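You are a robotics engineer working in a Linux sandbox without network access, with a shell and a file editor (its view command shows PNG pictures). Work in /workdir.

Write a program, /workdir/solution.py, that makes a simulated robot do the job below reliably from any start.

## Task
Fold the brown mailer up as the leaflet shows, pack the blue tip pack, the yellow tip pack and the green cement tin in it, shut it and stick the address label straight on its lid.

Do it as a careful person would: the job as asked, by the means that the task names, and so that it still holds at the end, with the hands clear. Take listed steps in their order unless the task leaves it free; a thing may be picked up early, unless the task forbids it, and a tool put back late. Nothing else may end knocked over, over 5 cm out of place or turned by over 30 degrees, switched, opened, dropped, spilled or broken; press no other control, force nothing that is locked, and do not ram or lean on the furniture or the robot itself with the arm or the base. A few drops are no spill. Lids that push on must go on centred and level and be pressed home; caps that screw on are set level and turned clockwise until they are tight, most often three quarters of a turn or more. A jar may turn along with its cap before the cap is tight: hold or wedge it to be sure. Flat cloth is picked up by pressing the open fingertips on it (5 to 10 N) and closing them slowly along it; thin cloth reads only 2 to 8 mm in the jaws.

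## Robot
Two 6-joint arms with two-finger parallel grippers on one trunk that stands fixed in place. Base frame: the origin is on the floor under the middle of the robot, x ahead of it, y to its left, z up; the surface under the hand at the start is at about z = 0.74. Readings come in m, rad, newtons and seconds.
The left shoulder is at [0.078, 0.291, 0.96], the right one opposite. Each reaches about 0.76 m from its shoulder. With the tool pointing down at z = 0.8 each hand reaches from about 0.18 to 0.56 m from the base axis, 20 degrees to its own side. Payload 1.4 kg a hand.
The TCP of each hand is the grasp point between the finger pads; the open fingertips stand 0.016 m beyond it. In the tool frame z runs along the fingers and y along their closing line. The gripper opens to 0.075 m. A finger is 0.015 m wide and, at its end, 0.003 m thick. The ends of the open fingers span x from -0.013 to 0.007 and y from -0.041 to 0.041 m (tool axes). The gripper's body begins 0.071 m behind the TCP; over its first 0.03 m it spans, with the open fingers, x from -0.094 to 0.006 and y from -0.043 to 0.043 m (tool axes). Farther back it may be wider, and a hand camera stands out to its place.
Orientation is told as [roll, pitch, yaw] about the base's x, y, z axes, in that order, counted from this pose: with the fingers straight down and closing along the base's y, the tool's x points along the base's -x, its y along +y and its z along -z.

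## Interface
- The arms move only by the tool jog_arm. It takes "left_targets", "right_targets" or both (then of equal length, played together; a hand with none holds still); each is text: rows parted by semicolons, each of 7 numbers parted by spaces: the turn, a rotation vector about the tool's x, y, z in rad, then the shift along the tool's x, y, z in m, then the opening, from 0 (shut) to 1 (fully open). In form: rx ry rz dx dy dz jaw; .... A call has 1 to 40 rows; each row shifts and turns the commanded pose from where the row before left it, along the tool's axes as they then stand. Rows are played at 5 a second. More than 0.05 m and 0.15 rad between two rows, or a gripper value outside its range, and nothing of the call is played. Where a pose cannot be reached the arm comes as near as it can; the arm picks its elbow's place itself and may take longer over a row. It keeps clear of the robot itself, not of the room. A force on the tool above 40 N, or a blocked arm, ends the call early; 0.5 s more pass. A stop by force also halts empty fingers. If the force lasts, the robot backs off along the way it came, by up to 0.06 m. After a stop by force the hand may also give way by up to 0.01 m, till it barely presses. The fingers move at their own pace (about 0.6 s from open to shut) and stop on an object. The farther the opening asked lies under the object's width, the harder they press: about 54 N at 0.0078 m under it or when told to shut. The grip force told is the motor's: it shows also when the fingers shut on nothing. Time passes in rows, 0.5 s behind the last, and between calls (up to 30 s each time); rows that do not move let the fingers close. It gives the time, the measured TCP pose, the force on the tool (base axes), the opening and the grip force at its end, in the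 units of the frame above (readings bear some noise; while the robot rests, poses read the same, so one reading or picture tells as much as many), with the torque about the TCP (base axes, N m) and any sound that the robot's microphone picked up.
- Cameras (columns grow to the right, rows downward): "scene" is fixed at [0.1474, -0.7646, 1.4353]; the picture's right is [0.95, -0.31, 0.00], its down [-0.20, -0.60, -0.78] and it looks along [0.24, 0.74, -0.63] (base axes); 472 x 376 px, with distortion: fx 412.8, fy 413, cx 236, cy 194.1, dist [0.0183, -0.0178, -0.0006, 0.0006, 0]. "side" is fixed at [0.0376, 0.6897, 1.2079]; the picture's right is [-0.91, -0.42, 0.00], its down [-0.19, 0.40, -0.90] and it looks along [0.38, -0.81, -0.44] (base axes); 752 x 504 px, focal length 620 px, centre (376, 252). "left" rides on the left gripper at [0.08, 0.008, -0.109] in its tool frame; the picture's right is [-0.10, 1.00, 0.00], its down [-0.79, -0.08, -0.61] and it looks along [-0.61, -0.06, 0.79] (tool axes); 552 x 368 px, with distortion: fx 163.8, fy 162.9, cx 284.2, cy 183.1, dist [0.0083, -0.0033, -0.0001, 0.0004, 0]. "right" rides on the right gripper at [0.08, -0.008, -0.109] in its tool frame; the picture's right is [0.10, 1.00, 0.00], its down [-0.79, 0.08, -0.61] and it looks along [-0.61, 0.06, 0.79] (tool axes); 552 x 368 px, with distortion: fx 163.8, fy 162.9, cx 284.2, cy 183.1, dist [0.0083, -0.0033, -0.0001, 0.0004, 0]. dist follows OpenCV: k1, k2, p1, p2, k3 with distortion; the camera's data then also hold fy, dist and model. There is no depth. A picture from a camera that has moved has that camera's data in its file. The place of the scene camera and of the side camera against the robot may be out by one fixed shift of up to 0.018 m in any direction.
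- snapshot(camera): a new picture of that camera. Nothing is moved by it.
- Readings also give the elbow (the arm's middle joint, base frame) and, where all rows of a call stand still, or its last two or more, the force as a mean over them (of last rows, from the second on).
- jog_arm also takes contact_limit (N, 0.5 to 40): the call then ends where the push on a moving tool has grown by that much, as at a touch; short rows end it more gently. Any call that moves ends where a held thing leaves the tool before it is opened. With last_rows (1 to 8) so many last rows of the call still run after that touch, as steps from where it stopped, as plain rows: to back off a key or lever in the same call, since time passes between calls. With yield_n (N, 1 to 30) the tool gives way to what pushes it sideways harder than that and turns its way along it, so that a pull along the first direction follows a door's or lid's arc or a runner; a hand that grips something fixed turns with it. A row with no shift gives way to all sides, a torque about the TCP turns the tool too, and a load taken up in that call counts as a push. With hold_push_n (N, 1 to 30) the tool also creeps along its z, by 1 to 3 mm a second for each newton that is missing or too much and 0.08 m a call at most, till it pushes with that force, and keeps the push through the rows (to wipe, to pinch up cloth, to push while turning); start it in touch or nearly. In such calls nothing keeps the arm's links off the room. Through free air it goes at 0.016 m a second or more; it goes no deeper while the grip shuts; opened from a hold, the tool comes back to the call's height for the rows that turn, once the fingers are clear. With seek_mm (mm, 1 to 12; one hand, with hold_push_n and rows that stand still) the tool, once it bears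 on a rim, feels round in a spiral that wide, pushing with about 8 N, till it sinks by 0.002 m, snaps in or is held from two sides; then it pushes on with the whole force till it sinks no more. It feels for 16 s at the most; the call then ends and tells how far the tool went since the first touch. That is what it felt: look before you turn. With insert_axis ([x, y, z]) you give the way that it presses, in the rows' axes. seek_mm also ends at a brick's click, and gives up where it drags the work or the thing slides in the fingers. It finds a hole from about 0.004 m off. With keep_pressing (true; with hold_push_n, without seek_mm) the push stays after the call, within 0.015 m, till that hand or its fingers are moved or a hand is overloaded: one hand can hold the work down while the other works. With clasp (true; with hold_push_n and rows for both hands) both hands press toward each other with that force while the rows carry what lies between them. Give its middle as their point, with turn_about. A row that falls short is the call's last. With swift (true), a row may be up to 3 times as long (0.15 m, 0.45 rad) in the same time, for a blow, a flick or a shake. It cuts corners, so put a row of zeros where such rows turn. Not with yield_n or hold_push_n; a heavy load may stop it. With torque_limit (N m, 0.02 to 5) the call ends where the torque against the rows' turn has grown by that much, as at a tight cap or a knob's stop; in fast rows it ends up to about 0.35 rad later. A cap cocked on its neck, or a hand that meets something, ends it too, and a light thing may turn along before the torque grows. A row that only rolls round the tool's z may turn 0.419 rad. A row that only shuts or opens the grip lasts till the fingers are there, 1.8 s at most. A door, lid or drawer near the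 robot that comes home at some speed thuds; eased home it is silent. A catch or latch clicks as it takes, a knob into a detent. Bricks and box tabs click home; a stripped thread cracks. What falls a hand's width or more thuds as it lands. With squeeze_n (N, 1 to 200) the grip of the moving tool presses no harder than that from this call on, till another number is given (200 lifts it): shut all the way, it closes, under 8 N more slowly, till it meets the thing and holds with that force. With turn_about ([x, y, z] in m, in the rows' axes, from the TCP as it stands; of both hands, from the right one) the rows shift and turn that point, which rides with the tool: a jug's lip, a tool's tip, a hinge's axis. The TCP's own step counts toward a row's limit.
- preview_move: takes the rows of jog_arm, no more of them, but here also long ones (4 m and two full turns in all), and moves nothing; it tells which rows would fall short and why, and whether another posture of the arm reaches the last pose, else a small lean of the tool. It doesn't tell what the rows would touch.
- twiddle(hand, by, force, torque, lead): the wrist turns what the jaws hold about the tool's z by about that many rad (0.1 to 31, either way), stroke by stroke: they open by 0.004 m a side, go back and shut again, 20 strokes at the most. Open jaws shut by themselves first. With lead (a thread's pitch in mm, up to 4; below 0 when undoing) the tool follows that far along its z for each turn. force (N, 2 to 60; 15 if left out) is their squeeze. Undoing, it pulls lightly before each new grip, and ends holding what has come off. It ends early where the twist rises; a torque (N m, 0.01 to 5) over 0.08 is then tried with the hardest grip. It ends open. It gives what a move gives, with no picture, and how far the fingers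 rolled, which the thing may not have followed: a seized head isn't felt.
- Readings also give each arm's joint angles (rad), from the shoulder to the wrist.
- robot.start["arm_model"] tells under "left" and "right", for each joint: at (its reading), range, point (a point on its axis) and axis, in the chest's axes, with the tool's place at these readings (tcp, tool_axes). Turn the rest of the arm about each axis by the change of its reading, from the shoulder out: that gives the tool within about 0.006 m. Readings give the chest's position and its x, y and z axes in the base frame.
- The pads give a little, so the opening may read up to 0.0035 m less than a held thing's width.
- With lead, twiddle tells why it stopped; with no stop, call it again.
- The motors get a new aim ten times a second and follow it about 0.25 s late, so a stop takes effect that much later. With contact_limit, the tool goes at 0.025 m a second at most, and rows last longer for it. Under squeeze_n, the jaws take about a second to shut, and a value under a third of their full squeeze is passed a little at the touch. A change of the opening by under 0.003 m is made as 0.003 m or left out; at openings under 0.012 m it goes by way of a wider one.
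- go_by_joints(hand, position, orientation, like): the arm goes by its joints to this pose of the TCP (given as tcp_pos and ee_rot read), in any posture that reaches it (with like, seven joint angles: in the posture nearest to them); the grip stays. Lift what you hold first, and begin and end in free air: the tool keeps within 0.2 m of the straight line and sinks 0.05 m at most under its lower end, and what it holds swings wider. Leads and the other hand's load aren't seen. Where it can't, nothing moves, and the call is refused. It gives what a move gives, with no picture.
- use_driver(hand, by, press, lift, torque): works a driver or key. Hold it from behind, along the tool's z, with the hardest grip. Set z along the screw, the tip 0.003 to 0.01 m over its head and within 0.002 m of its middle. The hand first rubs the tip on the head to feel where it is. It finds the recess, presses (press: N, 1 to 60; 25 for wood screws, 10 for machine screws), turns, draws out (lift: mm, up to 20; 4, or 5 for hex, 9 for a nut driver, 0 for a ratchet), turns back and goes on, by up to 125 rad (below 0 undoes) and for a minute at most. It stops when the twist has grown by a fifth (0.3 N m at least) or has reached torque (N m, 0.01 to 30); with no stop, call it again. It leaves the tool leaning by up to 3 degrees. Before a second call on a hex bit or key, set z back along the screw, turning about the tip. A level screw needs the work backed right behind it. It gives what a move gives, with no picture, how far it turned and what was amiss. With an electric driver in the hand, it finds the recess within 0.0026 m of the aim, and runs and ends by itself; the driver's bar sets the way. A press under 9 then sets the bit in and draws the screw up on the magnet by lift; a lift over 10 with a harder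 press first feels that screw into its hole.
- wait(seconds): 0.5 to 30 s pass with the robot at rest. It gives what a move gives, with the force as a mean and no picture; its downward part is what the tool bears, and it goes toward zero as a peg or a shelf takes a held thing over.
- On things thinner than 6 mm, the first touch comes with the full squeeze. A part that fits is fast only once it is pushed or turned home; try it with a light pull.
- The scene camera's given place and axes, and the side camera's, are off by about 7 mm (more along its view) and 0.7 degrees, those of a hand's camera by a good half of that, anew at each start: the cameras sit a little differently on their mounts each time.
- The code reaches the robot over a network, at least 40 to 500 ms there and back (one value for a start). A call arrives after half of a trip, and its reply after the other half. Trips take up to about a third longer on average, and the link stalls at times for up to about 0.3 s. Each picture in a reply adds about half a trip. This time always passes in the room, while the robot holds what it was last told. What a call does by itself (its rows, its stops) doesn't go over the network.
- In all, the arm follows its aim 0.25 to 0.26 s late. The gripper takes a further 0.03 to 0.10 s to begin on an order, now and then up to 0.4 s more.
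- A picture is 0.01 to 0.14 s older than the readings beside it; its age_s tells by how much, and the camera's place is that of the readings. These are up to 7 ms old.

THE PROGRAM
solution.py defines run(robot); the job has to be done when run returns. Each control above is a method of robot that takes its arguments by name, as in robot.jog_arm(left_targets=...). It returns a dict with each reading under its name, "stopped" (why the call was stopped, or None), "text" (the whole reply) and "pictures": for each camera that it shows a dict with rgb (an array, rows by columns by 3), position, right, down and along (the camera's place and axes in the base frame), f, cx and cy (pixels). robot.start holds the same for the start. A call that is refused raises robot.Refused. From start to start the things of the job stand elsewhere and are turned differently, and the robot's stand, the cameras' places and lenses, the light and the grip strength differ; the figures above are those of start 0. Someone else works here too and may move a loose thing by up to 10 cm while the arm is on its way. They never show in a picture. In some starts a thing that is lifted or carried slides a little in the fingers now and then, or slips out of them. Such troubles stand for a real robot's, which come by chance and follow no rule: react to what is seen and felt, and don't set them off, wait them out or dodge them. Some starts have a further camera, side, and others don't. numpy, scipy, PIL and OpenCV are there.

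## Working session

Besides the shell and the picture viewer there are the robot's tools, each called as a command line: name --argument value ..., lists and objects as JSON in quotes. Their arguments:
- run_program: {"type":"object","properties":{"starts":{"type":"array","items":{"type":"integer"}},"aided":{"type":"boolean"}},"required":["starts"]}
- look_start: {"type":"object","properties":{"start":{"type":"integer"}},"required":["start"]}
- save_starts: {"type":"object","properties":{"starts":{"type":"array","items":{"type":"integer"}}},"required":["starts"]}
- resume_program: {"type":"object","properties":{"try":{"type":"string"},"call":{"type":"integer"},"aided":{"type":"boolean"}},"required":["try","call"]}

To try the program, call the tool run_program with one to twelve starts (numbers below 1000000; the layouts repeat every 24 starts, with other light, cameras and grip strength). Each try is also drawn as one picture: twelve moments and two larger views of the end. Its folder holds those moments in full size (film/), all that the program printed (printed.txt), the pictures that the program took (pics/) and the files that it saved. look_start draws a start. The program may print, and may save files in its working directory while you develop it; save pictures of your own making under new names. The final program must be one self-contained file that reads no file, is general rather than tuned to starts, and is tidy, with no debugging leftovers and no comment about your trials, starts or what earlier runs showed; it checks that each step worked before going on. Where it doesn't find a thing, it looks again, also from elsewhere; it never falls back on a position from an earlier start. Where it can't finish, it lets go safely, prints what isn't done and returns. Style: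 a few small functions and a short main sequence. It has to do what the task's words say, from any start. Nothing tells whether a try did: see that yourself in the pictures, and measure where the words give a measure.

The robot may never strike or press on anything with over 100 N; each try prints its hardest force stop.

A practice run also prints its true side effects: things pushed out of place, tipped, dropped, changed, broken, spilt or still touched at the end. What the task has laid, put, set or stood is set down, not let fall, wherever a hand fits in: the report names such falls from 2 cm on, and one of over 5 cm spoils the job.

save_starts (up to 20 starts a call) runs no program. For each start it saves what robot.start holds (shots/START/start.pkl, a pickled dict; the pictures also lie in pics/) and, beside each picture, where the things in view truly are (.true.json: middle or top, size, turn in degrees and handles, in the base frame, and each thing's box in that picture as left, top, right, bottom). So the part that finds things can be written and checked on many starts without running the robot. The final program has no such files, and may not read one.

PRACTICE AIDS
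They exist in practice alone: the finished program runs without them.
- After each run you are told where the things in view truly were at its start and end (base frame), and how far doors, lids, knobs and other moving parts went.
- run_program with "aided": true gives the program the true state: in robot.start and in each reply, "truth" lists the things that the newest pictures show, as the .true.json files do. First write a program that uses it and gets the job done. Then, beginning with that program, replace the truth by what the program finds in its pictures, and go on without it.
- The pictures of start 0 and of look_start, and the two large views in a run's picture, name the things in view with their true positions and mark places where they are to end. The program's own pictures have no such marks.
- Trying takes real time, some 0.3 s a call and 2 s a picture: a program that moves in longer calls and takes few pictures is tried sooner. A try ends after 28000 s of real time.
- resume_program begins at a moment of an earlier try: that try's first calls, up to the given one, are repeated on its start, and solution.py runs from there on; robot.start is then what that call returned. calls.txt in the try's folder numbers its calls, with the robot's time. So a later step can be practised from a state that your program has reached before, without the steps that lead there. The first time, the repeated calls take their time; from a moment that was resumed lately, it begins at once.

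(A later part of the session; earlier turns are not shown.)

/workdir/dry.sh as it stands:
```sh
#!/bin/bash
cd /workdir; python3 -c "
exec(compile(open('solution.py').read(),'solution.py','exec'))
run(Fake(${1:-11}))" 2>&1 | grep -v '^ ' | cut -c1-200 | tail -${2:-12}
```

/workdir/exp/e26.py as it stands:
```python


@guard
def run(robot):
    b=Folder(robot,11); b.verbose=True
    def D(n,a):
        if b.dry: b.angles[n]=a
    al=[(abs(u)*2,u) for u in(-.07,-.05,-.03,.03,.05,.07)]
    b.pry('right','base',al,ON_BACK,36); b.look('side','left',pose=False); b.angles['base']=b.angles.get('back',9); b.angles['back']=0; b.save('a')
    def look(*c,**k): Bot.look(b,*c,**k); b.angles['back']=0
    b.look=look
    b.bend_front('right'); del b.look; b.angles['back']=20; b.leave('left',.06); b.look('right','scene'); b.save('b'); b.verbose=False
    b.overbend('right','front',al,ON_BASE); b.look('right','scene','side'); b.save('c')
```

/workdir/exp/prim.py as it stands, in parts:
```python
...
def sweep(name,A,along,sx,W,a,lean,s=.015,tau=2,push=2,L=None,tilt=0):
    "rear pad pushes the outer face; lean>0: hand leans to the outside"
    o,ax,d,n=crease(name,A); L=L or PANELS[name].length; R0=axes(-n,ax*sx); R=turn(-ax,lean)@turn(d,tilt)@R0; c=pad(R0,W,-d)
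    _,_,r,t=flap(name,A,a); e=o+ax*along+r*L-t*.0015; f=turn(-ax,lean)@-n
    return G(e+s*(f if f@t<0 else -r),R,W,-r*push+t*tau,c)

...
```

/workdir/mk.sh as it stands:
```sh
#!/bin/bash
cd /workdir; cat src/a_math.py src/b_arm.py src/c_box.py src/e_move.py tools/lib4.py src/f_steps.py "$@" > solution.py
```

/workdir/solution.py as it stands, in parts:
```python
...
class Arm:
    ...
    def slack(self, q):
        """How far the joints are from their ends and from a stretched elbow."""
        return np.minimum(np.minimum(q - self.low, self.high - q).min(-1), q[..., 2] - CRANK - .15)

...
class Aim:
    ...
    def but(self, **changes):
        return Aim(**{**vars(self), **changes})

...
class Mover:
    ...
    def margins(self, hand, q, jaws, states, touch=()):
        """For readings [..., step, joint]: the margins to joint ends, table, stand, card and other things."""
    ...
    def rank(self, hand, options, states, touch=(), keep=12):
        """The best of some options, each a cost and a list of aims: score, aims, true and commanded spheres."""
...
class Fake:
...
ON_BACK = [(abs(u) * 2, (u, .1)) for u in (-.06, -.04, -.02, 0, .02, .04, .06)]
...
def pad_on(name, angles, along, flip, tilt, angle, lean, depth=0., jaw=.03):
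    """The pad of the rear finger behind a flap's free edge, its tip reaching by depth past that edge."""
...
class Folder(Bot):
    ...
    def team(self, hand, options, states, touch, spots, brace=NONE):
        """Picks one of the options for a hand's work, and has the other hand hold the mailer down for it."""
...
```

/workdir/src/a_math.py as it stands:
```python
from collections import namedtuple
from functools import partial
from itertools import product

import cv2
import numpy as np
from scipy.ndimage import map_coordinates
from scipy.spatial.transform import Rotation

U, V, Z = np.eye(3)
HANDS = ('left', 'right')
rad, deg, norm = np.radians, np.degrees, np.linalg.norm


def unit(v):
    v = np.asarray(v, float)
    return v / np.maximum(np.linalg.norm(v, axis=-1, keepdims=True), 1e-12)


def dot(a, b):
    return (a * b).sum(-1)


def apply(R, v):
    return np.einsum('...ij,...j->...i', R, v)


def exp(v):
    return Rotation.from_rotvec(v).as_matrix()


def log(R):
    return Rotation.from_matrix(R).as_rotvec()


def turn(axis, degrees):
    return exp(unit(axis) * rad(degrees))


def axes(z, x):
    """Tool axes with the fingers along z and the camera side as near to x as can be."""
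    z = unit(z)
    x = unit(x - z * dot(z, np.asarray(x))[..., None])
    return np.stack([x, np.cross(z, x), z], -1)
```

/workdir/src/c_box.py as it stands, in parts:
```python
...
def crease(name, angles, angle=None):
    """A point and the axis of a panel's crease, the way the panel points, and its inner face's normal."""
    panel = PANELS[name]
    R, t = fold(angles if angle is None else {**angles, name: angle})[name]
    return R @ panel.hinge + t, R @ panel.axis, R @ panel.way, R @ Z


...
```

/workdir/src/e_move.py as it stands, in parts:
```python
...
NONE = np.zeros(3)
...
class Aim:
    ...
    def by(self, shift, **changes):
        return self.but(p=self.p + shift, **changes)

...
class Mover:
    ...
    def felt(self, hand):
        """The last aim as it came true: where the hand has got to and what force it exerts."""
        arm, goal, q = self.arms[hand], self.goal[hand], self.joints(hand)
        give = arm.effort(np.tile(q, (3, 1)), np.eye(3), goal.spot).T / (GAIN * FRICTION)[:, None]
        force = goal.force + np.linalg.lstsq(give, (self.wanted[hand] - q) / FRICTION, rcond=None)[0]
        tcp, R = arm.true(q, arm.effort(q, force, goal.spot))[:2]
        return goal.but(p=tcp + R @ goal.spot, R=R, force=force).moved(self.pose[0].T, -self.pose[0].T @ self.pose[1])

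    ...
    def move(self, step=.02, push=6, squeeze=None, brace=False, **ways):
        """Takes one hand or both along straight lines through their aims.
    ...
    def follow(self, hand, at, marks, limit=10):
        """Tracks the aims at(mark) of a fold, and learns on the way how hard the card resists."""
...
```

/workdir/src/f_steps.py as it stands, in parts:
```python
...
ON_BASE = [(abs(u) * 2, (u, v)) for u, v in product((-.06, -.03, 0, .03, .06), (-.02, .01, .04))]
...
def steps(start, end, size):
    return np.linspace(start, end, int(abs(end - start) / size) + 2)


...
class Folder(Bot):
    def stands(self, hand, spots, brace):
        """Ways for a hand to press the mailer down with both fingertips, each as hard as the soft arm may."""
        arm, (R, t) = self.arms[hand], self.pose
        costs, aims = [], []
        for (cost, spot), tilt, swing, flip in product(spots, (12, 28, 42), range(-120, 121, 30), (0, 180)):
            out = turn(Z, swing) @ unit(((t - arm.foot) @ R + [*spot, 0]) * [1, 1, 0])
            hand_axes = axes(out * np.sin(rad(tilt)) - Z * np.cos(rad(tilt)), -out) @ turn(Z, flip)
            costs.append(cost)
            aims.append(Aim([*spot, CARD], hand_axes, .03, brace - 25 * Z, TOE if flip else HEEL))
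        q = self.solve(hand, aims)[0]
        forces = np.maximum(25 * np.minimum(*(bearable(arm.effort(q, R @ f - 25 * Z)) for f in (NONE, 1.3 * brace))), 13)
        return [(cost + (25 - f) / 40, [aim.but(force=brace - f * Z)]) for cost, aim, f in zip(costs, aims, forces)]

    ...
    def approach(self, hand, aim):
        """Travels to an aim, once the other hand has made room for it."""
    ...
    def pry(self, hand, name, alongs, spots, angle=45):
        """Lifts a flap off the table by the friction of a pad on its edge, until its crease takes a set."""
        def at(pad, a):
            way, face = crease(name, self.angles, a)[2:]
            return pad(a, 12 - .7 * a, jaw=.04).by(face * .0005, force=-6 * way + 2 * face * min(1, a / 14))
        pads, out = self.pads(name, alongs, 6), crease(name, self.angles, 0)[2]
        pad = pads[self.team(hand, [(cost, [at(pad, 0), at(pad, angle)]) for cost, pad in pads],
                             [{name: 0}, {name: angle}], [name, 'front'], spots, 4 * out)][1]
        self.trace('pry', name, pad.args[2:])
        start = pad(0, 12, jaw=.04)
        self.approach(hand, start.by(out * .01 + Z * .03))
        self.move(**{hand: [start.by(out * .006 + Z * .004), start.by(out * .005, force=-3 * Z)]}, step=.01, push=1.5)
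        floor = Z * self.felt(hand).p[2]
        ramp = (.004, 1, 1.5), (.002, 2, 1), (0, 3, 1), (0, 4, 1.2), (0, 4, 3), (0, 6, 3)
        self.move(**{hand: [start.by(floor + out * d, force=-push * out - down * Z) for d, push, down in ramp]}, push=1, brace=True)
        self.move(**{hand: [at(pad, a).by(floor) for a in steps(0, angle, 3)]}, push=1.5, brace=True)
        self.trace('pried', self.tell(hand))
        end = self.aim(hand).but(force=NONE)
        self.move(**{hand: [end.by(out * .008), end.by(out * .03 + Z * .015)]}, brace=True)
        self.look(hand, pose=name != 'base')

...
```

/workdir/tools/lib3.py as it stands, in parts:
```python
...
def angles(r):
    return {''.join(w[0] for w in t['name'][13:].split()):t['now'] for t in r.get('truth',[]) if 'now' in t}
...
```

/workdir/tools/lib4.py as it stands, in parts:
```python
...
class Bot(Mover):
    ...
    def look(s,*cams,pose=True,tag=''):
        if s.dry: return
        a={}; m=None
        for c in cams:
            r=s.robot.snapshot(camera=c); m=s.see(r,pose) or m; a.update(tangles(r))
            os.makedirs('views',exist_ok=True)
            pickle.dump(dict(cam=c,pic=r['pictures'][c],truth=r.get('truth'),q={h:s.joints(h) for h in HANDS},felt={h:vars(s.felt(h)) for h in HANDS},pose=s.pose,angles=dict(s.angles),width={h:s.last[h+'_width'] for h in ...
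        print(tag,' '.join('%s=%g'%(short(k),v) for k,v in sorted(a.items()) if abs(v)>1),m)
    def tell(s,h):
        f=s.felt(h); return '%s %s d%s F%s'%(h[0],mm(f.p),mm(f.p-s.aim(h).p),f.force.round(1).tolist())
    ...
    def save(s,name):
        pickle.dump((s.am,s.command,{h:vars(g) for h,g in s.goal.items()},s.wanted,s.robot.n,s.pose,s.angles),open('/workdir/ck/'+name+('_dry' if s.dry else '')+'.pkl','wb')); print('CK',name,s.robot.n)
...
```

```bash
cd /workdir && cat > /tmp/t.py <<'E'
exec(compile(open('solution.py').read(),'solution.py','exec'))
b=Folder(Fake(11),11); name='base'; h='right'; out=-V
old=b.solve
def solve(hand,aims):
    q,e=old(hand,aims)
    if len(aims)<20: print(hand,len(aims),q[-1],b.arms[hand].slack(q))
    return q,e
b.solve=solve
print(b.arms['left'].low,b.arms['left'].high)
b.team(h,[(0,[pad_on(name,{},-.05,-1,0,0,l,jaw=.04).but(force=6*V) for l in(-18,24)])],[{}],[name],ON_BACK,4*out)
E
python3 /tmp/t.py 2>&1 | tail -22 | cut -c1-200
```

```text
[-2.583 -1.536  0.035 -1.536  0.035 -2.059] [3.019 2.059 3.054 1.536 3.107 2.059]
right 2 [ 1.066  0.637  1.977  0.346  1.931 -0.416] [0.614 1.077]
team right [-60, 100, 3] -21 [ 0.4 -0.2 -0.9] [0.614 0.011 0.038 1.   ] [0.184 0.023 0.295 1.   ] 0.027 -0.004
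left 1 [ 0.44   1.349  0.32   1.457  1.093 -1.65 ] [-0.07]
left 1 [ 0.44   1.349  0.32   1.457  1.093 -1.65 ] [-0.07]
Traceback (most recent call last):
  File "/tmp/t.py", line 10, in <module>
    b.team(h,[(0,[pad_on(name,{},-.05,-1,0,0,l,jaw=.04).but(force=6*V) for l in(-18,24)])],[{}],[name],ON_BACK,4*out)
    ~~~~~~^^^^^^^^^^^^^^^^^^^^^^^^^^^^^^^^^^^^^^^^^^^^^^^^^^^^^^^^^^^^^^^^^^^^^^^^^^^^^^^^^^^^^^^^^^^^^^^^^^^^^^^^^^^
  File "solution.py", line 631, in team
    self.approach(other, stand.by(Z * .05, force=NONE))
    ~~~~~~~~~~~~~^^^^^^^^^^^^^^^^^^^^^^^^^^^^^^^^^^^^^^
  File "solution.py", line 617, in approach
    self.travel(hand, aim)
    ~~~~~~~~~~~^^^^^^^^^^^
  File "solution.py", line 466, in travel
    raise Failed(f'the {hand} hand cannot reach')
Failed: the left hand cannot reach
```

```bash
cd /workdir && python3 - <<'E'
s=open('src/f_steps.py').read()
s=s.replace("""        return [(cost + (25 - f) / 40, [aim.but(force=brace - f * Z)]) for cost, aim, f in zip(costs, aims, forces)]""",
"""        slacks = arm.slack(self.solve(hand, [aim.by(Z * .05) for aim in aims])[0])
        return [(cost + (25 - f) / 40, [aim.but(force=brace - f * Z)])
                for cost, aim, f, slack in zip(costs, aims, forces, slacks) if slack > 0]""")
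open('src/f_steps.py','w').write(s)
E
./mk.sh exp/e29.py && ./dry.sh 11 25 | head -4
```

```text
team right [-60, 100, 3] -17 [ 0.5  0.1 -0.9] [0.614 0.011 0.038 1.   ] [0.72  0.024 0.306 1.   ] 0.018 -0.004
12 0 6 3 floor 0.0 seat v-127.8 z-0.0 | 0.0+0.0 off 9.6 F6.0/0.1 | 0.0+0.0 off 22.4 F6.1/0.3 | 0.0+0.0 off 38.3 F6.2/0.4
3 0 6 3 floor 0.0 seat v-127.8 z0.0 | 0.0+0.0 off 9.7 F6.0/0.1 | 0.0+0.0 off 22.5 F6.1/0.3 | 0.0+0.0 off 38.3 F6.2/0.4
-4 0 6 3 floor 0.0 seat v-127.9 z0.0 | 0.0+0.0 off 9.7 F6.0/0.1 | 0.0+0.0 off 22.5 F6.1/0.3 | 0.0+0.0 off 38.4 F6.2/0.4
```

```bash
cd /workdir && sed -i 's/-\.05,-1/-.075,-1/g' exp/e29.py && ./mk.sh exp/e29.py && ./dry.sh 11 25 | head -1
```

```text
team right [-60, 100, 3] -17 [ 0.5  0.1 -0.9] [0.666 0.011 0.034 1.   ] [0.72  0.024 0.306 1.   ] 0.038 -0.003
```

run_program --starts '[11]' --aided true

```text
start 11: the program ran to its end; ended at 149 s after 82 calls; force stops 0; side effects: parcel back is still touched; picture: runs/052_start11/film.png
truly, at the start (base frame, m): brown mailer middle [0.421, -0.001, 0.741], turned -98.0 degrees; blue tip pack middle [0.369, 0.274, 0.749], turned -116.0 degrees; brown mailer inside top [0.425, -0.001, 0.743], turned -98.0 degrees; yellow tip pack middle [0.551, 0.285, 0.749], turned 166.0 degrees; green cement tin middle [0.632, 0.184, 0.748], turned 66.0 degrees; address label middle [0.54, -0.367, 0.815], turned -99.0 degrees; brown mailer right front ear middle [0.313, -0.107, 0.741], turned to -0.0 degrees (shut 90.0, open 0.0); brown mailer right outer wall middle [0.402, -0.135, 0.741], turned to -0.0 degrees (shut 90.0, open 0.0); brown mailer right wall top middle [0.396, -0.174, 0.741], turned to 0.0 degrees (shut 90.0, open 0.0); brown mailer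 right inner wall middle [0.391, -0.213, 0.741], turned to 0.0 degrees (shut 90.0, open 0.0); brown mailer front wall middle [0.329, 0.012, 0.741], turned to -0.0 degrees (shut 90.0, open 0.0); brown mailer right back ear middle [0.495, -0.133, 0.741], turned to 0.0 degrees (shut 90.0, open 0.0); brown mailer back wall middle [0.513, -0.014, 0.741], turned to -0.0 degrees (shut 90.0, open 0.0); brown mailer left front ear middle [0.347, 0.131, 0.741], turned to -0.0 degrees (shut 90.0, open 0.0); brown mailer right lid wing middle [0.587, -0.139, 0.741], turned to 0.0 degrees (shut 90.0, open 0.0); brown mailer left outer wall middle [0.439, 0.133, 0.741], turned to -0.0 degrees (shut 90.0, open 0.0)
truly, at the end (base frame, m): brown mailer middle [0.429, -0.013, 0.742], turned -92.0 degrees; blue tip pack middle [0.369, 0.274, 0.749], turned -116.0 degrees; brown mailer inside top [0.433, -0.013, 0.743], turned -92.0 degrees; yellow tip pack middle [0.551, 0.285, 0.749], turned 166.0 degrees; green cement tin middle [0.632, 0.184, 0.748], turned 66.0 degrees; address label middle [0.54, -0.367, 0.815], turned -99.0 degrees; brown mailer left back ear middle [0.524, 0.104, 0.742], turned to 0.1 degrees (shut 90.0, open 0.0); brown mailer back wall middle [0.522, -0.016, 0.741], turned to 0.0 degrees (shut 90.0, open 0.0); brown mailer front wall middle [0.336, -0.01, 0.742], turned to 0.3 degrees (shut 90.0, open 0.0); brown mailer right front ear middle [0.333, -0.13, 0.742], turned to -0.1 degrees (shut 90.0, open 0.0); brown mailer left lid wing middle [0.616, 0.095, 0.742], turned to 0.1 degrees (shut 90.0, open 0.0); brown mailer lid middle [0.613, -0.019, 0.742], turned to 0.1 degrees (shut 90.0, open 0.0); brown mailer left outer wall middle [0.433, 0.122,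 0.742], turned to 0.1 degrees (shut 90.0, open 0.0); brown mailer right outer wall middle [0.424, -0.148, 0.742], turned to 0.0 degrees (shut 90.0, open 0.0); brown mailer left wall top middle [0.434, 0.162, 0.742], turned to -0.0 degrees (shut 90.0, open 0.0); brown mailer right wall top middle [0.423, -0.188, 0.742], turned to -0.0 degrees (shut 90.0, open 0.0)
truly, parts that move: brown mailer right front ear turns from 90 (shut) to 0 (open) degrees: -0 at the start, -0.1 to -0 on the way, -0.1 at the end; brown mailer right outer wall turns from 90 (shut) to 0 (open) degrees: -0 at the start, -0 to 0.1 on the way, 0 at the end; brown mailer right wall top turns from 90 (shut) to 0 (open) degrees: 0 at the start, 0 to 0 on the way, -0 at the end; brown mailer right inner wall turns from 90 (shut) to 0 (open) degrees: 0 at the start, 0 to 0 on the way, 0 at the end; brown mailer front wall turns from 90 (shut) to 0 (open) degrees: -0 at the start, -0 to 4.4 on the way, 0.3 at the end; brown mailer right back ear turns from 90 (shut) to 0 (open) degrees: 0 at the start, 0 to 0 on the way, 0 at the end; brown mailer back wall turns from 90 (shut) to 0 (open) degrees: -0 at the start, -0 to 10.1 on the way, 0 at the end; brown mailer left front ear turns from 90 (shut) to 0 (open) degrees: -0 at the start, -0 to -0 on the way, 0 at the end
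team right [-60, 100, 3] -17 [ 0.5  0.1 -0.9] [0.666 0.011 0.034 1.   ] [0.72  0.024 0.306 1.   ] 0.038 -0.003
12 0 6 3 floor -0.7 seat v-126.1 z0.6 | 2.0+0.5 off 1.6 F4.6/0.9 | 5.2+2.2 off 1.3 F4.5/1.8 | -0.0+0.2 off 38.9 F1.8/1.9
3 0 6 3 floor -0.1 seat v-121.2 z-0.3 | 2.2+0.5 off 0.6 F4.5/1.3 | 5.5+2.1 off 0.9 F4.4/1.3 | 10.0+4.2 off 0.7 F4.6/0.7
-4 0 6 3 floor 5.3 seat v-97.7 z2.7 SLIP 3
-10 0 6 3 floor 9.5 seat v-95.8 z5.7 SLIP 3
22 0 6 3 floor -0.7 seat v-135.6 z-0.2 SLIP 3
12 0 6 10 floor -0.4 seat v-119.1 z0.4 | 2.4+0.6 off 1.0 F4.0/1.0 | 5.6+2.2 off 1.4 F4.0/0.9 | 10.0+4.4 off 1.8 F4.3/0.3
3 0 6 10 floor -0.2 seat v-117.0 z-0.6 | 2.3+0.4 off 0.1 F3.8/1.8 | 5.4+2.0 off 0.3 F3.8/2.3 | 9.9+4.1 off 0.2 F4.2/1.0
-4 0 6 10 floor 4.6 seat v-115.6 z3.5 SLIP 3
12 -15 6 3 floor -5.3 seat v-135.4 z-5.1 | -0.0+-0.0 off -1.6 F6.4/2.9 SLIP 7
3 -15 6 3 floor 0.3 seat v-114.4 z-0.2 SLIP 3
3 10 6 3 floor 0.1 seat v-114.2 z0.0 | 2.8+0.8 off -0.0 F3.6/0.6 | 5.6+2.2 off 0.2 F3.6/1.6 | 10.1+4.3 off 0.7 F3.6/0.6
3 0 4 3 floor -0.1 seat v-114.0 z-0.2 | 2.4+0.6 off 0.1 F1.9/1.7 | 5.6+2.1 off 0.4 F1.8/2.0 SLIP 12
12 0 6 3 floor -0.5 seat v-113.2 z0.2 | 2.7+0.9 off 1.0 F3.2/1.3 | 5.8+2.3 off 0.8 F2.9/1.6 SLIP 12
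```

```bash
cd /workdir
python3 - <<'E'
s=open('src/f_steps.py').read()
s=s.replace("pad(a, 12 - .7 * a, jaw=.04).by(face * .0005, force=-6 * way + 2 * face * min(1, a / 14))","pad(a, 5 - .7 * a, jaw=.045).but(force=-6.5 * way + 2 * face * min(1, a / 14))")
s=s.replace("start = pad(0, 12, jaw=.04)","start = pad(0, 5, jaw=.045)")
s=s.replace("ramp = (.004, 1, 1.5), (.002, 2, 1), (0, 3, 1), (0, 4, 1.2), (0, 4, 3), (0, 6, 3)","ramp = (.004, 1, 1.5), (.002, 2, 1), (0, 3, 1), (0, 3, 10), (0, 6.5, 10)")
s=s.replace("for d, push, down in ramp]}, push=1, brace=True)","for d, push, down in ramp]}, push=1.5, brace=True)")
open('src/f_steps.py','w').write(s)
E
./mk.sh exp/e26.py && ./dry.sh 11 25 | grep -v step
```

```text
team right [-40, 100, 3] -14 [ 0.7  0.1 -0.7] [0.207 0.027 0.082 0.018] [0.878 0.02  0.305 0.017] 0.037 0.032
pry base (-0.07, -1, 0)
pried r [70, -94, 109] d[0, 0, 0] F[0.0, 6.4, -2.2]
CK a 7
team right [-40, 100, 3] -14 [ 0.7  0.1 -0.7] [0.877 0.026 0.043 0.033] [0.878 0.021 0.306 0.018] 0.05 0.041
bend (-0.05, -1, -12)
pinch 0.075
CK b 25
team right [-60, 40, 3] -24 [-0.   0.2 -1. ] [0.503 0.031 0.055 0.021] [0.865 0.026 0.171 0.007] 0.028 0.028
overbend front (-0.05, -1, -36)
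CK c 43
```

run_program --starts '[11]' --aided true

```text
start 11: the program ran to its end; ended at 63 s after 37 calls; force stops 1, the hardest at 40 N; side effects: none; picture: runs/053_start11/film.png
truly, at the start (base frame, m): brown mailer middle [0.421, -0.001, 0.741], turned -98.0 degrees; blue tip pack middle [0.369, 0.274, 0.749], turned -116.0 degrees; brown mailer inside top [0.425, -0.001, 0.743], turned -98.0 degrees; yellow tip pack middle [0.551, 0.285, 0.749], turned 166.0 degrees; green cement tin middle [0.632, 0.184, 0.748], turned 66.0 degrees; address label middle [0.54, -0.367, 0.815], turned -99.0 degrees; brown mailer right front ear middle [0.313, -0.107, 0.741], turned to -0.0 degrees (shut 90.0, open 0.0); brown mailer right outer wall middle [0.402, -0.135, 0.741], turned to -0.0 degrees (shut 90.0, open 0.0); brown mailer right wall top middle [0.396, -0.174, 0.741], turned to 0.0 degrees (shut 90.0, open 0.0); brown mailer right inner wall middle [0.391, -0.213, 0.741], turned to 0.0 degrees (shut 90.0, open 0.0); brown mailer front wall middle [0.329, 0.012, 0.741], turned to -0.0 degrees (shut 90.0, open 0.0); brown mailer right back ear middle [0.495, -0.133, 0.741], turned to 0.0 degrees (shut 90.0, open 0.0); brown mailer back wall middle [0.513, -0.014, 0.741], turned to -0.0 degrees (shut 90.0, open 0.0); brown mailer left front ear middle [0.347, 0.131, 0.741], turned to -0.0 degrees (shut 90.0, open 0.0); brown mailer right lid wing middle [0.587, -0.139, 0.741], turned to 0.0 degrees (shut 90.0, open 0.0); brown mailer left outer wall middle [0.439, 0.133, 0.741], turned to -0.0 degrees (shut 90.0, open 0.0)
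truly, at the end (base frame, m): brown mailer middle [0.424, -0.007, 0.742], turned -96.0 degrees; blue tip pack middle [0.369, 0.274, 0.749], turned -116.0 degrees; brown mailer inside top [0.428, -0.007, 0.743], turned -96.0 degrees; yellow tip pack middle [0.551, 0.285, 0.749], turned 166.0 degrees; green cement tin middle [0.632, 0.184, 0.748], turned 66.0 degrees; address label middle [0.54, -0.367, 0.815], turned -99.0 degrees; brown mailer right front ear middle [0.321, -0.117, 0.742], turned to 0.1 degrees (shut 90.0, open 0.0); brown mailer left back ear middle [0.527, 0.104, 0.742], turned to 0.0 degrees (shut 90.0, open 0.0); brown mailer left outer wall middle [0.438, 0.128, 0.742], turned to 0.4 degrees (shut 90.0, open 0.0); brown mailer front wall middle [0.332, 0.002, 0.742], turned to 0.0 degrees (shut 90.0, open 0.0); brown mailer back wall middle [0.517, -0.016, 0.741], turned to -0.0 degrees (shut 90.0, open 0.0); brown mailer left wall top middle [0.442, 0.167, 0.742], turned to -0.2 degrees (shut 90.0, open 0.0); brown mailer left front ear middle [0.345, 0.122, 0.742], turned to 0.0 degrees (shut 90.0, open 0.0); brown mailer right outer wall middle [0.411, -0.141, 0.742], turned to 0.1 degrees (shut 90.0, open 0.0); brown mailer left lid wing middle [0.619, 0.088, 0.742], turned to 0.3 degrees (shut 90.0, open 0.0); brown mailer left inner wall middle [0.446, 0.206, 0.742], turned to -0.2 degrees (shut 90.0, open 0.0)
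truly, parts that move: brown mailer right front ear turns from 90 (shut) to 0 (open) degrees: -0 at the start, -0 to 0.1 on the way, 0.1 at the end; brown mailer right outer wall turns from 90 (shut) to 0 (open) degrees: -0 at the start, -0 to 0.1 on the way, 0.1 at the end; brown mailer right wall top turns from 90 (shut) to 0 (open) degrees: 0 at the start, -0.1 to 0 on the way, -0.1 at the end; brown mailer right inner wall turns from 90 (shut) to 0 (open) degrees: 0 at the start, 0 to 0 on the way, 0 at the end; brown mailer front wall turns from 90 (shut) to 0 (open) degrees: -0 at the start, -0.3 to -0 on the way, 0 at the end; brown mailer right back ear turns from 90 (shut) to 0 (open) degrees: 0 at the start, 0 to 0 on the way, 0 at the end; brown mailer back wall turns from 90 (shut) to 0 (open) degrees: -0 at the start, -0 to 0.1 on the way, -0 at the end; brown mailer left front ear turns from 90 (shut) to 0 (open) degrees: -0 at the start, -0 to -0 on the way, 0 at the end
team right [-40, 100, 3] -14 [ 0.7  0.1 -0.7] [0.207 0.027 0.082 0.018] [0.878 0.02  0.305 0.017] 0.037 0.032
pry base (-0.07, -1, 0)
pried r [63, -48, 94] d[-7, 46, -14] F[-0.0, -0.2, 0.6]
  ([0.424, -0.006, 0.742], -96.0, 0)
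  ([0.424, -0.006, 0.742], -96.0, 0)
CK a 10
team right [-40, 100, 3] -14 [ 0.7  0.1 -0.7] [0.877 0.026 0.043 0.033] [0.878 0.021 0.306 0.018] 0.05 0.041
bend (-0.05, -1, -12)
step 9 r [51, -120, 10] d[1, 0, -2] F[-0.3, -0.1, 0.3]
step 17 r [48, -113, 38] d[-2, 0, -1] F[-0.1, 0.0, 0.5]
step 26 r [49, -100, 64] d[-1, 2, -1] F[-0.0, -0.4, 1.3]
step 35 r [48, -83, 91] d[-2, 3, 3] F[0.2, -0.3, 0.5]
step 43 r [50, -69, 111] d[0, -1, 0] F[-0.2, 0.5, -0.5]
step 52 r [49, -45, 130] d[-1, 1, 0] F[-0.1, 0.3, -0.0]
 follow 52 r [49, -45, 130] d[-1, 1, 0] F[-0.1, 0.3, -0.0]
pinch 0.0
  ([0.424, -0.006, 0.742], -96.0, 0)
step 14 r [45, -52, 124] d[0, 1, 0] F[-0.0, -0.3, 0.4]
step 29 r [43, -59, 117] d[-1, 1, 2] F[0.1, -0.1, -0.2]
step 43 r [44, -66, 105] d[0, -1, 0] F[-0.0, 0.2, -0.9]
step 57 r [46, -69, 91] d[2, -1, -2] F[-0.1, 0.1, -0.4]
step 71 r [45, -69, 80] d[1, 0, -1] F[-0.1, 0.0, -0.2]
step 86 r [44, -69, 68] d[0, -1, 0] F[-0.3, 0.4, -0.9]
step 100 r [45, -65, 52] d[1, 1, -1] F[-0.1, -0.2, -0.1]
 follow 100 r [45, -65, 52] d[1, 1, -1] F[-0.1, -0.2, -0.1]
  ([0.424, -0.006, 0.742], -96.0, 0)
  ([0.424, -0.006, 0.742], -96.0, 0)
CK b 32
team right [-60, 40, 3] -20 [ 0.6 -0.3 -0.7] [0.509 0.009 0.026 0.011] [0.267 0.021 0.251 0.011] 0.03 0.078
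overbend front (-0.07, -1, -24)
NOTE 37 stopped in row 5 (right hand): the force on the tool passed its limit at 40 N (the readings are from after the stop); the commanded pose is now the measured one
FAILED a move was cut short: stopped in row 5 (right hand): the force on the tool passed its limit at 40 N (the readings are from after the stop); the commanded pose is now the measured one
```

```bash
cd /workdir && cat runs/053_start11/calls.txt | tr '\n' ' '; ls runs/053_start11 runs/053_start11/film
```

```text
1 5.7 s jog_arm 2 7.5 s jog_arm 3 12.2 s jog_arm 4 13.8 s jog_arm 5 17.1 s jog_arm 6 21.9 s jog_arm 7 23.4 s jog_arm 8 23.5 s snapshot 9 23.7 s snapshot 10 23.9 s snapshot 11 28.9 s jog_arm 12 30.7 s jog_arm 13 31.8 s jog_arm 14 32.8 s jog_arm 15 33.9 s jog_arm 16 35.0 s jog_arm 17 36.0 s jog_arm 18 37.1 s jog_arm 19 38.2 s jog_arm 20 38.3 s snapshot 21 39.4 s jog_arm 22 40.5 s jog_arm 23 41.6 s jog_arm 24 42.7 s jog_arm 25 43.7 s jog_arm 26 44.9 s jog_arm 27 45.9 s jog_arm 28 46.1 s snapshot 29 47.8 s jog_arm 30 49.6 s jog_arm 31 49.8 s snapshot 32 50.0 s snapshot 33 54.2 s jog_arm 34 56.5 s jog_arm 35 58.5 s jog_arm 36 61.8 s jog_arm 37 63.3 s jog_arm runs/053_start11:
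calls.txt
film
film.png
pics
printed.txt
solution.py
views

runs/053_start11/film:
00_0s.png
01_6s.png
02_12s.png
03_22s.png
04_29s.png
05_34s.png
06_39s.png
07_45s.png
08_50s.png
09_56s.png
10_62s.png
11_63s.png
```

View /workdir/runs/053_start11/film.png

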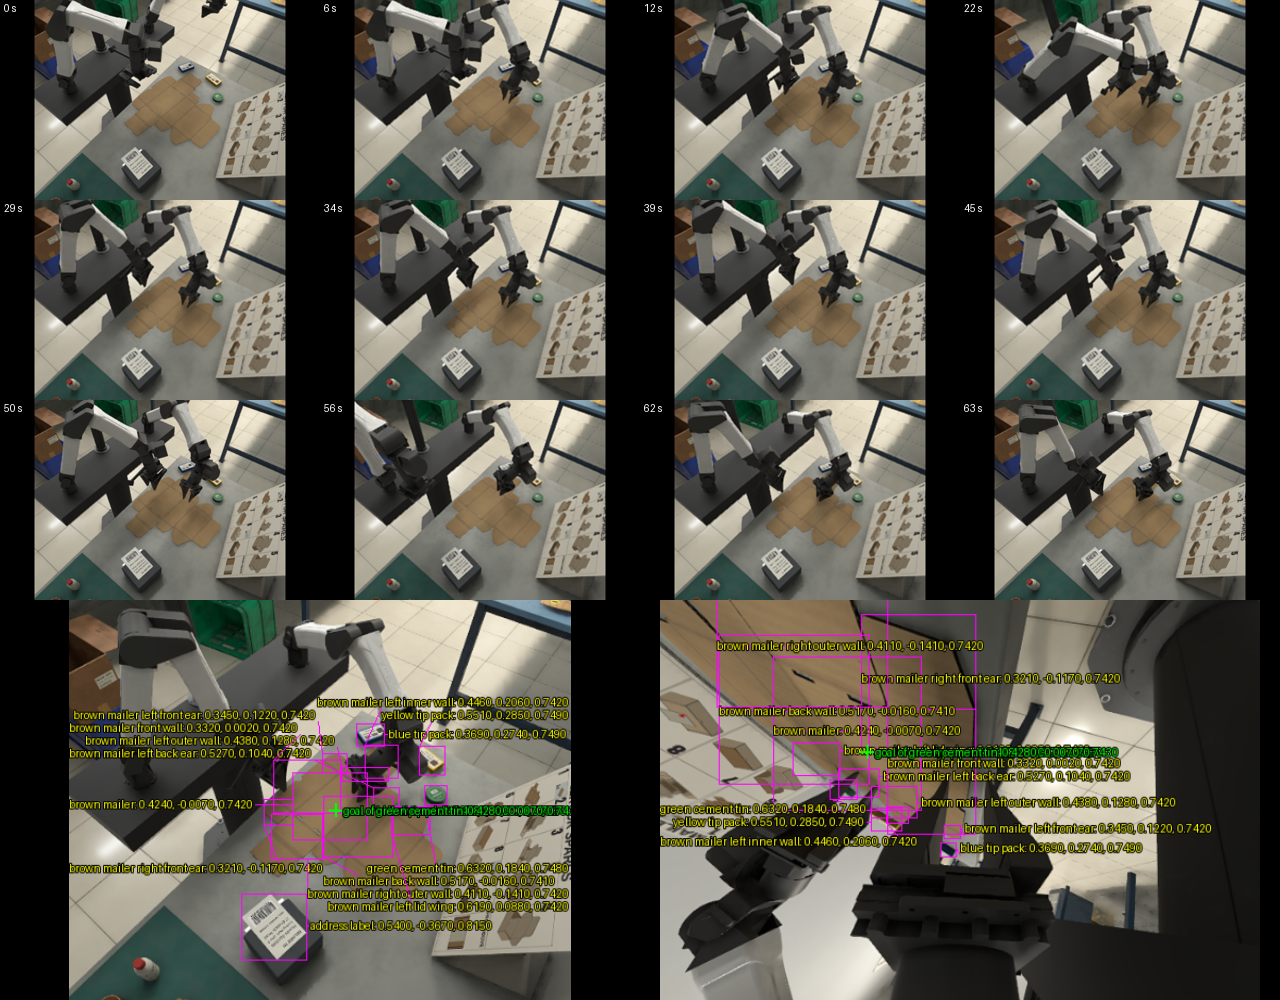

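```bash
cd /workdir
cat > exp/e30.py <<'E'


@guard
def run(robot):
    b=Folder(robot,11); b.verbose=True; h='right'; s=1
    ear='right front ear'
    near=[(abs(u+.03)*2,(u,v)) for u,v in product((-.06,-.04,-.02),(-.035,-.015))]
    b.pry(h,ear,[(0,-.012*s),(.05,0)],near,38); b.look('side','scene'); b.save('a')
    if b.dry: b.angles[ear]=14
    def wedge(pad,u):
        return pad(0,30,jaw=.03).by(U*(u-s*.06))
    def at(pad,a):
        out,face=crease('front',{},a)[2:]
        return pad(a,np.interp(a,[15,60,120,165],[30,20,5,3]),np.interp(a,[6,40],[.007,.011])).but(force=-out*np.interp(a,[25,60],[3.5,0])+face*np.interp(a,[0,14,40],[0,4,2.5]))
    pads=b.pads('front',[(0,-s*.06)],3); marks=np.linspace(7,176,6)
    pad=pads[b.team(h,[(c,[wedge(p,s*.125)]+[at(p,a) for a in marks]) for c,p in pads],[{}]+[{'front':a} for a in marks],['front',ear],ON_BASE,-3*V)][1]
    print(pad.args[2:])
    w=wedge(pad,s*.125); b.approach(h,w.by(-V*.01+Z*.03))
    b.move(right=[w.by(-V*.008+Z*.004),w.by(-V*.007,force=-2*Z)],step=.01,push=1.5); floor=Z*b.felt(h).p[2]; print('floor',floor)
    b.move(right=[w.by(floor-V*.004+Z*.001),w.by(floor+V*.005+Z*.001,force=V*2)],push=1,step=.004,brace=True); print(b.tell(h)); b.look(h)
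    for u in .105,.085,.06:
        b.move(right=wedge(pad,s*u).by(floor+V*.005+Z*.001,force=V*3.5-s*3*U+Z*1.5),push=1.5,step=.006,brace=True); print(b.tell(h)); b.look(h)
    b.save('b')
    b.follow(h,partial(at,pad),[7,14,22,32,*steps(45,176,14),176]); b.look(h,'side')
    b.move(right=[at(pad,a).but(force=NONE) for a in steps(176,78,10)],brace=True)
    b.move(right=at(pad,78).by(-V*.005+Z*.04,force=NONE)); b.look(h,'side'); b.save('c')
E
./mk.sh exp/e30.py && ./dry.sh 11 45 | grep -v step
```

```text
team right [-60, -35, 3] -25 [ 0.5  0.  -0.9] [0.133 0.014 0.101 0.043] [0.99  0.025 0.172 0.137] 0.041 0.024
pry right front ear (-0.012, 1, -24)
pried r [138, -83, 33] d[0, 0, 0] F[-6.4, 0.0, -2.4]
CK a 7
team right [-60, 40, 3] -24 [ 0.1 -0.2 -1. ] [0.123 0.018 0.007 0.042] [0.341 0.018 0.225 0.02 ] 0.027 0.053
(-0.06, -1, -36)
floor [-0. -0. -0.]
r [125, -123, 1] d[0, 0, 0] F[0.0, 2.0, 0.0]
r [105, -123, 1] d[0, 0, 0] F[-3.0, 3.5, 1.5]
r [85, -123, 1] d[0, 0, 0] F[-3.0, 3.5, 1.5]
r [60, -123, 1] d[0, 0, 0] F[-3.0, 3.5, 1.5]
CK b 16
CK c 33
```

```bash
cd /workdir && cat > /tmp/t.py <<'E'
exec(compile(open('solution.py').read(),'solution.py','exec'))
b=Folder(Fake(11),11); name='right front ear'; h='right'
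def at(pad, a):
    way, face = crease(name, {}, a)[2:]
    return pad(a, 5 - .7 * a, jaw=.045).but(force=-6.5 * way + 2 * face * min(1, a / 14))
pads=b.pads(name,[(0,-.012)],6)
for o in b.rank(h,[(c,[at(p,0),at(p,38)]) for c,p in pads],[{name:0},{name:38}],[name,'front'],keep=40):
    p=pads[o.index][1]; print(p.args[2:],round(o.grade,2),o.cost,o.margins[:4],b.solve(h,[at(p,38)])[0][0])
E
python3 /tmp/t.py
```

```text
(-0.012, 1, 0) 1.1 0.0 [0.516 0.027 0.046 0.057] [0.684 0.808 1.571 1.02  1.775 0.832]
(-0.012, 1, -12) 1.1 0.24 [0.335 0.021 0.069 0.05 ] [0.622 0.932 1.398 1.2   1.639 0.798]
(-0.012, 1, 12) 1.1 0.24 [0.69  0.027 0.026 0.059] [0.751 0.701 1.732 0.846 1.922 0.857]
(-0.012, 1, -24) 0.76 0.48 [0.133 0.014 0.101 0.043] [0.558 1.093 1.179 1.403 1.517 0.747]
(-0.012, 1, 24) 0.64 0.48 [0.654 0.027 0.005 0.057] [0.837 0.609 1.902 0.665 2.077 0.887]
(-0.012, 1, 36) -0.93 0.72 [ 0.506  0.024 -0.01   0.052] [0.926 0.549 2.057 0.48  2.244 0.907]
```

```bash
cd /workdir && sed -i 's/pad(a, 5 - .7 \* a, jaw=.045)/pad(a, 5 - .3 * a, jaw=.045)/' src/f_steps.py && python3 - <<'E'
s=open('exp/e30.py').read()
s=s.replace("product((-.06,-.04,-.02),(-.035,-.015))","product((-.07,-.05,-.03),(-.035,-.015))")
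s=s.replace("""        return pad(0,30,jaw=.03).by""","""        return pad_on('front',{},*pad.args[2:4],0,0,30,jaw=.03).by""")
s=s.replace("        return pad(a,np.interp(a,[15,60","        pad=partial(pad_on,'front',{},*pad.args[2:4],pad.args[4]*np.clip((a-30)/90,0,1))\n        return pad(a,np.interp(a,[15,60")
open('exp/e30.py','w').write(s)
E
./mk.sh exp/e30.py && ./dry.sh 11 45 | grep -v step
```

```text
team right [-50, -15, 3] -25 [ 0.5  0.  -0.9] [0.786 0.027 0.046 0.057] [0.994 0.025 0.191 0.129] 0.046 0.037
pry right front ear (-0.012, 1, 0)
pried r [138, -83, 33] d[0, 0, 0] F[-6.4, 0.0, -2.4]
CK a 7
team right [-60, 40, 3] -20 [ 0.6 -0.3 -0.7] [0.688 0.02  0.02  0.045] [0.266 0.021 0.25  0.01 ] 0.043 0.057
(-0.06, -1, -36)
floor [-0. -0. -0.]
r [125, -123, 1] d[0, 0, 0] F[0.0, 2.0, 0.0]
r [105, -123, 1] d[0, 0, 0] F[-3.0, 3.5, 1.5]
r [85, -123, 1] d[0, 0, 0] F[-3.0, 3.5, 1.5]
r [60, -123, 1] d[0, 0, 0] F[-3.0, 3.5, 1.5]
CK b 16
CK c 33
```

run_program --starts '[11]' --aided true

```text
start 11: the program ran to its end; ended at 60 s after 44 calls; force stops 0; side effects: parcel is still touched; picture: runs/054_start11/film.png
truly, at the start (base frame, m): brown mailer middle [0.421, -0.001, 0.741], turned -98.0 degrees; blue tip pack middle [0.369, 0.274, 0.749], turned -116.0 degrees; brown mailer inside top [0.425, -0.001, 0.743], turned -98.0 degrees; yellow tip pack middle [0.551, 0.285, 0.749], turned 166.0 degrees; green cement tin middle [0.632, 0.184, 0.748], turned 66.0 degrees; address label middle [0.54, -0.367, 0.815], turned -99.0 degrees; brown mailer right front ear middle [0.313, -0.107, 0.741], turned to -0.0 degrees (shut 90.0, open 0.0); brown mailer right outer wall middle [0.402, -0.135, 0.741], turned to -0.0 degrees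 (shut 90.0, open 0.0); brown mailer right wall top middle [0.396, -0.174, 0.741], turned to 0.0 degrees (shut 90.0, open 0.0); brown mailer right inner wall middle [0.391, -0.213, 0.741], turned to 0.0 degrees (shut 90.0, open 0.0); brown mailer front wall middle [0.329, 0.012, 0.741], turned to -0.0 degrees (shut 90.0, open 0.0); brown mailer right back ear middle [0.495, -0.133, 0.741], turned to 0.0 degrees (shut 90.0, open 0.0); brown mailer back wall middle [0.513, -0.014, 0.741], turned to -0.0 degrees (shut 90.0, open 0.0); brown mailer left front ear middle [0.347, 0.131, 0.741], turned to -0.0 degrees (shut 90.0, open 0.0); brown mailer right lid wing middle [0.587, -0.139, 0.741], turned to 0.0 degrees (shut 90.0, open 0.0); brown mailer left outer wall middle [0.439, 0.133, 0.741], turned to -0.0 degrees (shut 90.0, open 0.0)
truly, at the end (base frame, m): brown mailer middle [0.421, -0.001, 0.741], turned -98.0 degrees; blue tip pack middle [0.369, 0.274, 0.749], turned -116.0 degrees; brown mailer inside top [0.425, -0.001, 0.743], turned -98.0 degrees; yellow tip pack middle [0.551, 0.285, 0.749], turned 166.0 degrees; green cement tin middle [0.632, 0.184, 0.748], turned 66.0 degrees; address label middle [0.54, -0.367, 0.815], turned -99.0 degrees; brown mailer left back ear middle [0.528, 0.105, 0.741], turned to 0.0 degrees (shut 90.0, open 0.0); brown mailer left outer wall middle [0.439, 0.133, 0.741], turned to 0.0 degrees (shut 90.0, open 0.0); brown mailer back wall middle [0.513, -0.014, 0.741], turned to 0.0 degrees (shut 90.0, open 0.0); brown mailer left wall top middle [0.445, 0.172, 0.742], turned to -0.0 degrees (shut 90.0, open 0.0); brown mailer right front ear middle [0.313, -0.107, 0.747], turned to 12.2 degrees (shut 90.0, open 0.0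); brown mailer front wall middle [0.329, 0.012, 0.742], turned to -0.0 degrees (shut 90.0, open 0.0); brown mailer left front ear middle [0.347, 0.131, 0.741], turned to 0.0 degrees (shut 90.0, open 0.0); brown mailer left lid wing middle [0.619, 0.086, 0.741], turned to 0.0 degrees (shut 90.0, open 0.0); brown mailer right outer wall middle [0.402, -0.135, 0.742], turned to -0.0 degrees (shut 90.0, open 0.0); brown mailer left inner wall middle [0.45, 0.211, 0.742], turned to -0.0 degrees (shut 90.0, open 0.0)
truly, parts that move: brown mailer right front ear turns from 90 (shut) to 0 (open) degrees: -0 at the start, -0 to 39.7 on the way, 12.2 at the end; brown mailer right outer wall turns from 90 (shut) to 0 (open) degrees: -0 at the start, -0 to -0 on the way, -0 at the end; brown mailer right wall top turns from 90 (shut) to 0 (open) degrees: 0 at the start, 0 to 0 on the way, -0 at the end; brown mailer right inner wall turns from 90 (shut) to 0 (open) degrees: 0 at the start, 0 to 0 on the way, -0 at the end; brown mailer front wall turns from 90 (shut) to 0 (open) degrees: -0 at the start, -0 to -0 on the way, -0 at the end; brown mailer right back ear turns from 90 (shut) to 0 (open) degrees: 0 at the start, 0 to 0 on the way, 0 at the end; brown mailer back wall turns from 90 (shut) to 0 (open) degrees: -0 at the start, -0 to -0 on the way, 0 at the end; brown mailer left front ear turns from 90 (shut) to 0 (open) degrees: -0 at the start, -0 to -0 on the way, 0 at the end
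team right [-50, -15, 3] -25 [ 0.5  0.  -0.9] [0.786 0.027 0.046 0.057] [0.994 0.025 0.191 0.129] 0.046 0.037
pry right front ear (-0.012, 1, 0)
pried r [136, -81, 33] d[-2, 2, 1] F[-5.9, -0.2, -2.6]
 rfe=15.1 ([0.421, -0.001, 0.741], -98.0, 0)
 rfe=15.1 ([0.421, -0.001, 0.741], -98.0, 0)
CK a 10
team right [-60, 40, 3] -20 [ 0.6 -0.3 -0.7] [0.688 0.02  0.02  0.044] [0.266 0.021 0.25  0.01 ] 0.043 0.057
(-0.06, -1, -36)
floor [-0.    -0.    -0.003]
r [124, -129, -2] d[-1, -7, 0] F[0.3, 5.2, -4.6]
 rfe=12.2 ([0.421, -0.001, 0.741], -98.0, 0)
r [125, -129, -2] d[20, -6, 0] F[-4.9, 5.4, -0.6]
 rfe=12.2 ([0.421, -0.001, 0.741], -98.0, 0)
r [118, -131, -1] d[33, -8, 1] F[-6.4, 5.3, -0.7]
 rfe=12.2 ([0.421, -0.001, 0.741], -98.0, 0)
r [102, -133, -2] d[42, -10, 1] F[-7.4, 5.7, -1.0]
 rfe=12.2 ([0.421, -0.001, 0.741], -98.0, 0)
CK b 23
step 14 r [65, -109, 22] d[5, 13, 11] F[-1.4, 3.1, 0.6]
step 22 r [53, -104, 25] d[-7, 15, 6] F[-0.2, -0.2, 0.7]
step 32 r [60, -112, 28] d[0, 1, -1] F[-0.1, -0.0, 0.3]
step 45 r [61, -106, 38] d[1, -2, -3] F[0.1, -0.3, 0.5]
step 58 r [61, -92, 51] d[1, -1, 0] F[0.3, -0.5, 1.1]
step 71 r [62, -79, 57] d[2, -1, -2] F[0.3, -0.4, 1.5]
step 84 r [61, -64, 61] d[1, 0, 0] F[0.4, -0.4, 1.2]
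step 97 r [60, -51, 63] d[0, -1, 1] F[-0.4, 0.0, -0.3]
step 110 r [60, -37, 58] d[0, -1, 0] F[0.2, -0.1, 0.2]
step 124 r [61, -25, 52] d[1, -1, 0] F[-0.0, -0.1, 0.4]
step 137 r [61, -14, 44] d[1, 0, 0] F[-0.3, 0.2, -0.5]
step 150 r [61, -4, 32] d[1, 1, -1] F[0.1, -0.0, 0.1]
step 163 r [60, 0, 21] d[0, -1, 0] F[0.3, -0.4, 0.8]
step 176 r [57, 7, 11] d[-3, 3, 4] F[-0.1, -0.1, -0.2]
step 176 r [58, 4, 10] d[-2, 0, 2] F[-0.3, 0.1, -0.8]
 follow 176 r [58, 4, 10] d[-2, 0, 2] F[-0.3, 0.1, -0.8]
 rfe=12.2 ([0.421, -0.001, 0.741], -98.0, 0)
 rfe=12.2 ([0.421, -0.001, 0.741], -98.0, 0)
CK c 44
```

```bash
cd /workdir && ls runs/054_start11/pics | grep png | tr '\n' ' '; python3 - <<'E'
import cv2,glob,numpy as np
fs=sorted(glob.glob('runs/054_start11/pics/*right.png'))
ims=[cv2.resize(cv2.imread(f)[110:290,200:400],None,fx=3,fy=3,interpolation=cv2.INTER_CUBIC) for f in (fs[-6],fs[-3])]
cv2.imwrite('v/t.png',np.hstack(ims))
E
```

```text
000_left.png 000_right.png 000_scene.png 000_side.png 011_right.png 012_side.png 013_scene.png 022_right.png 024_right.png 027_right.png 029_right.png 048_right.png 049_side.png 053_right.png 054_side.png 
```

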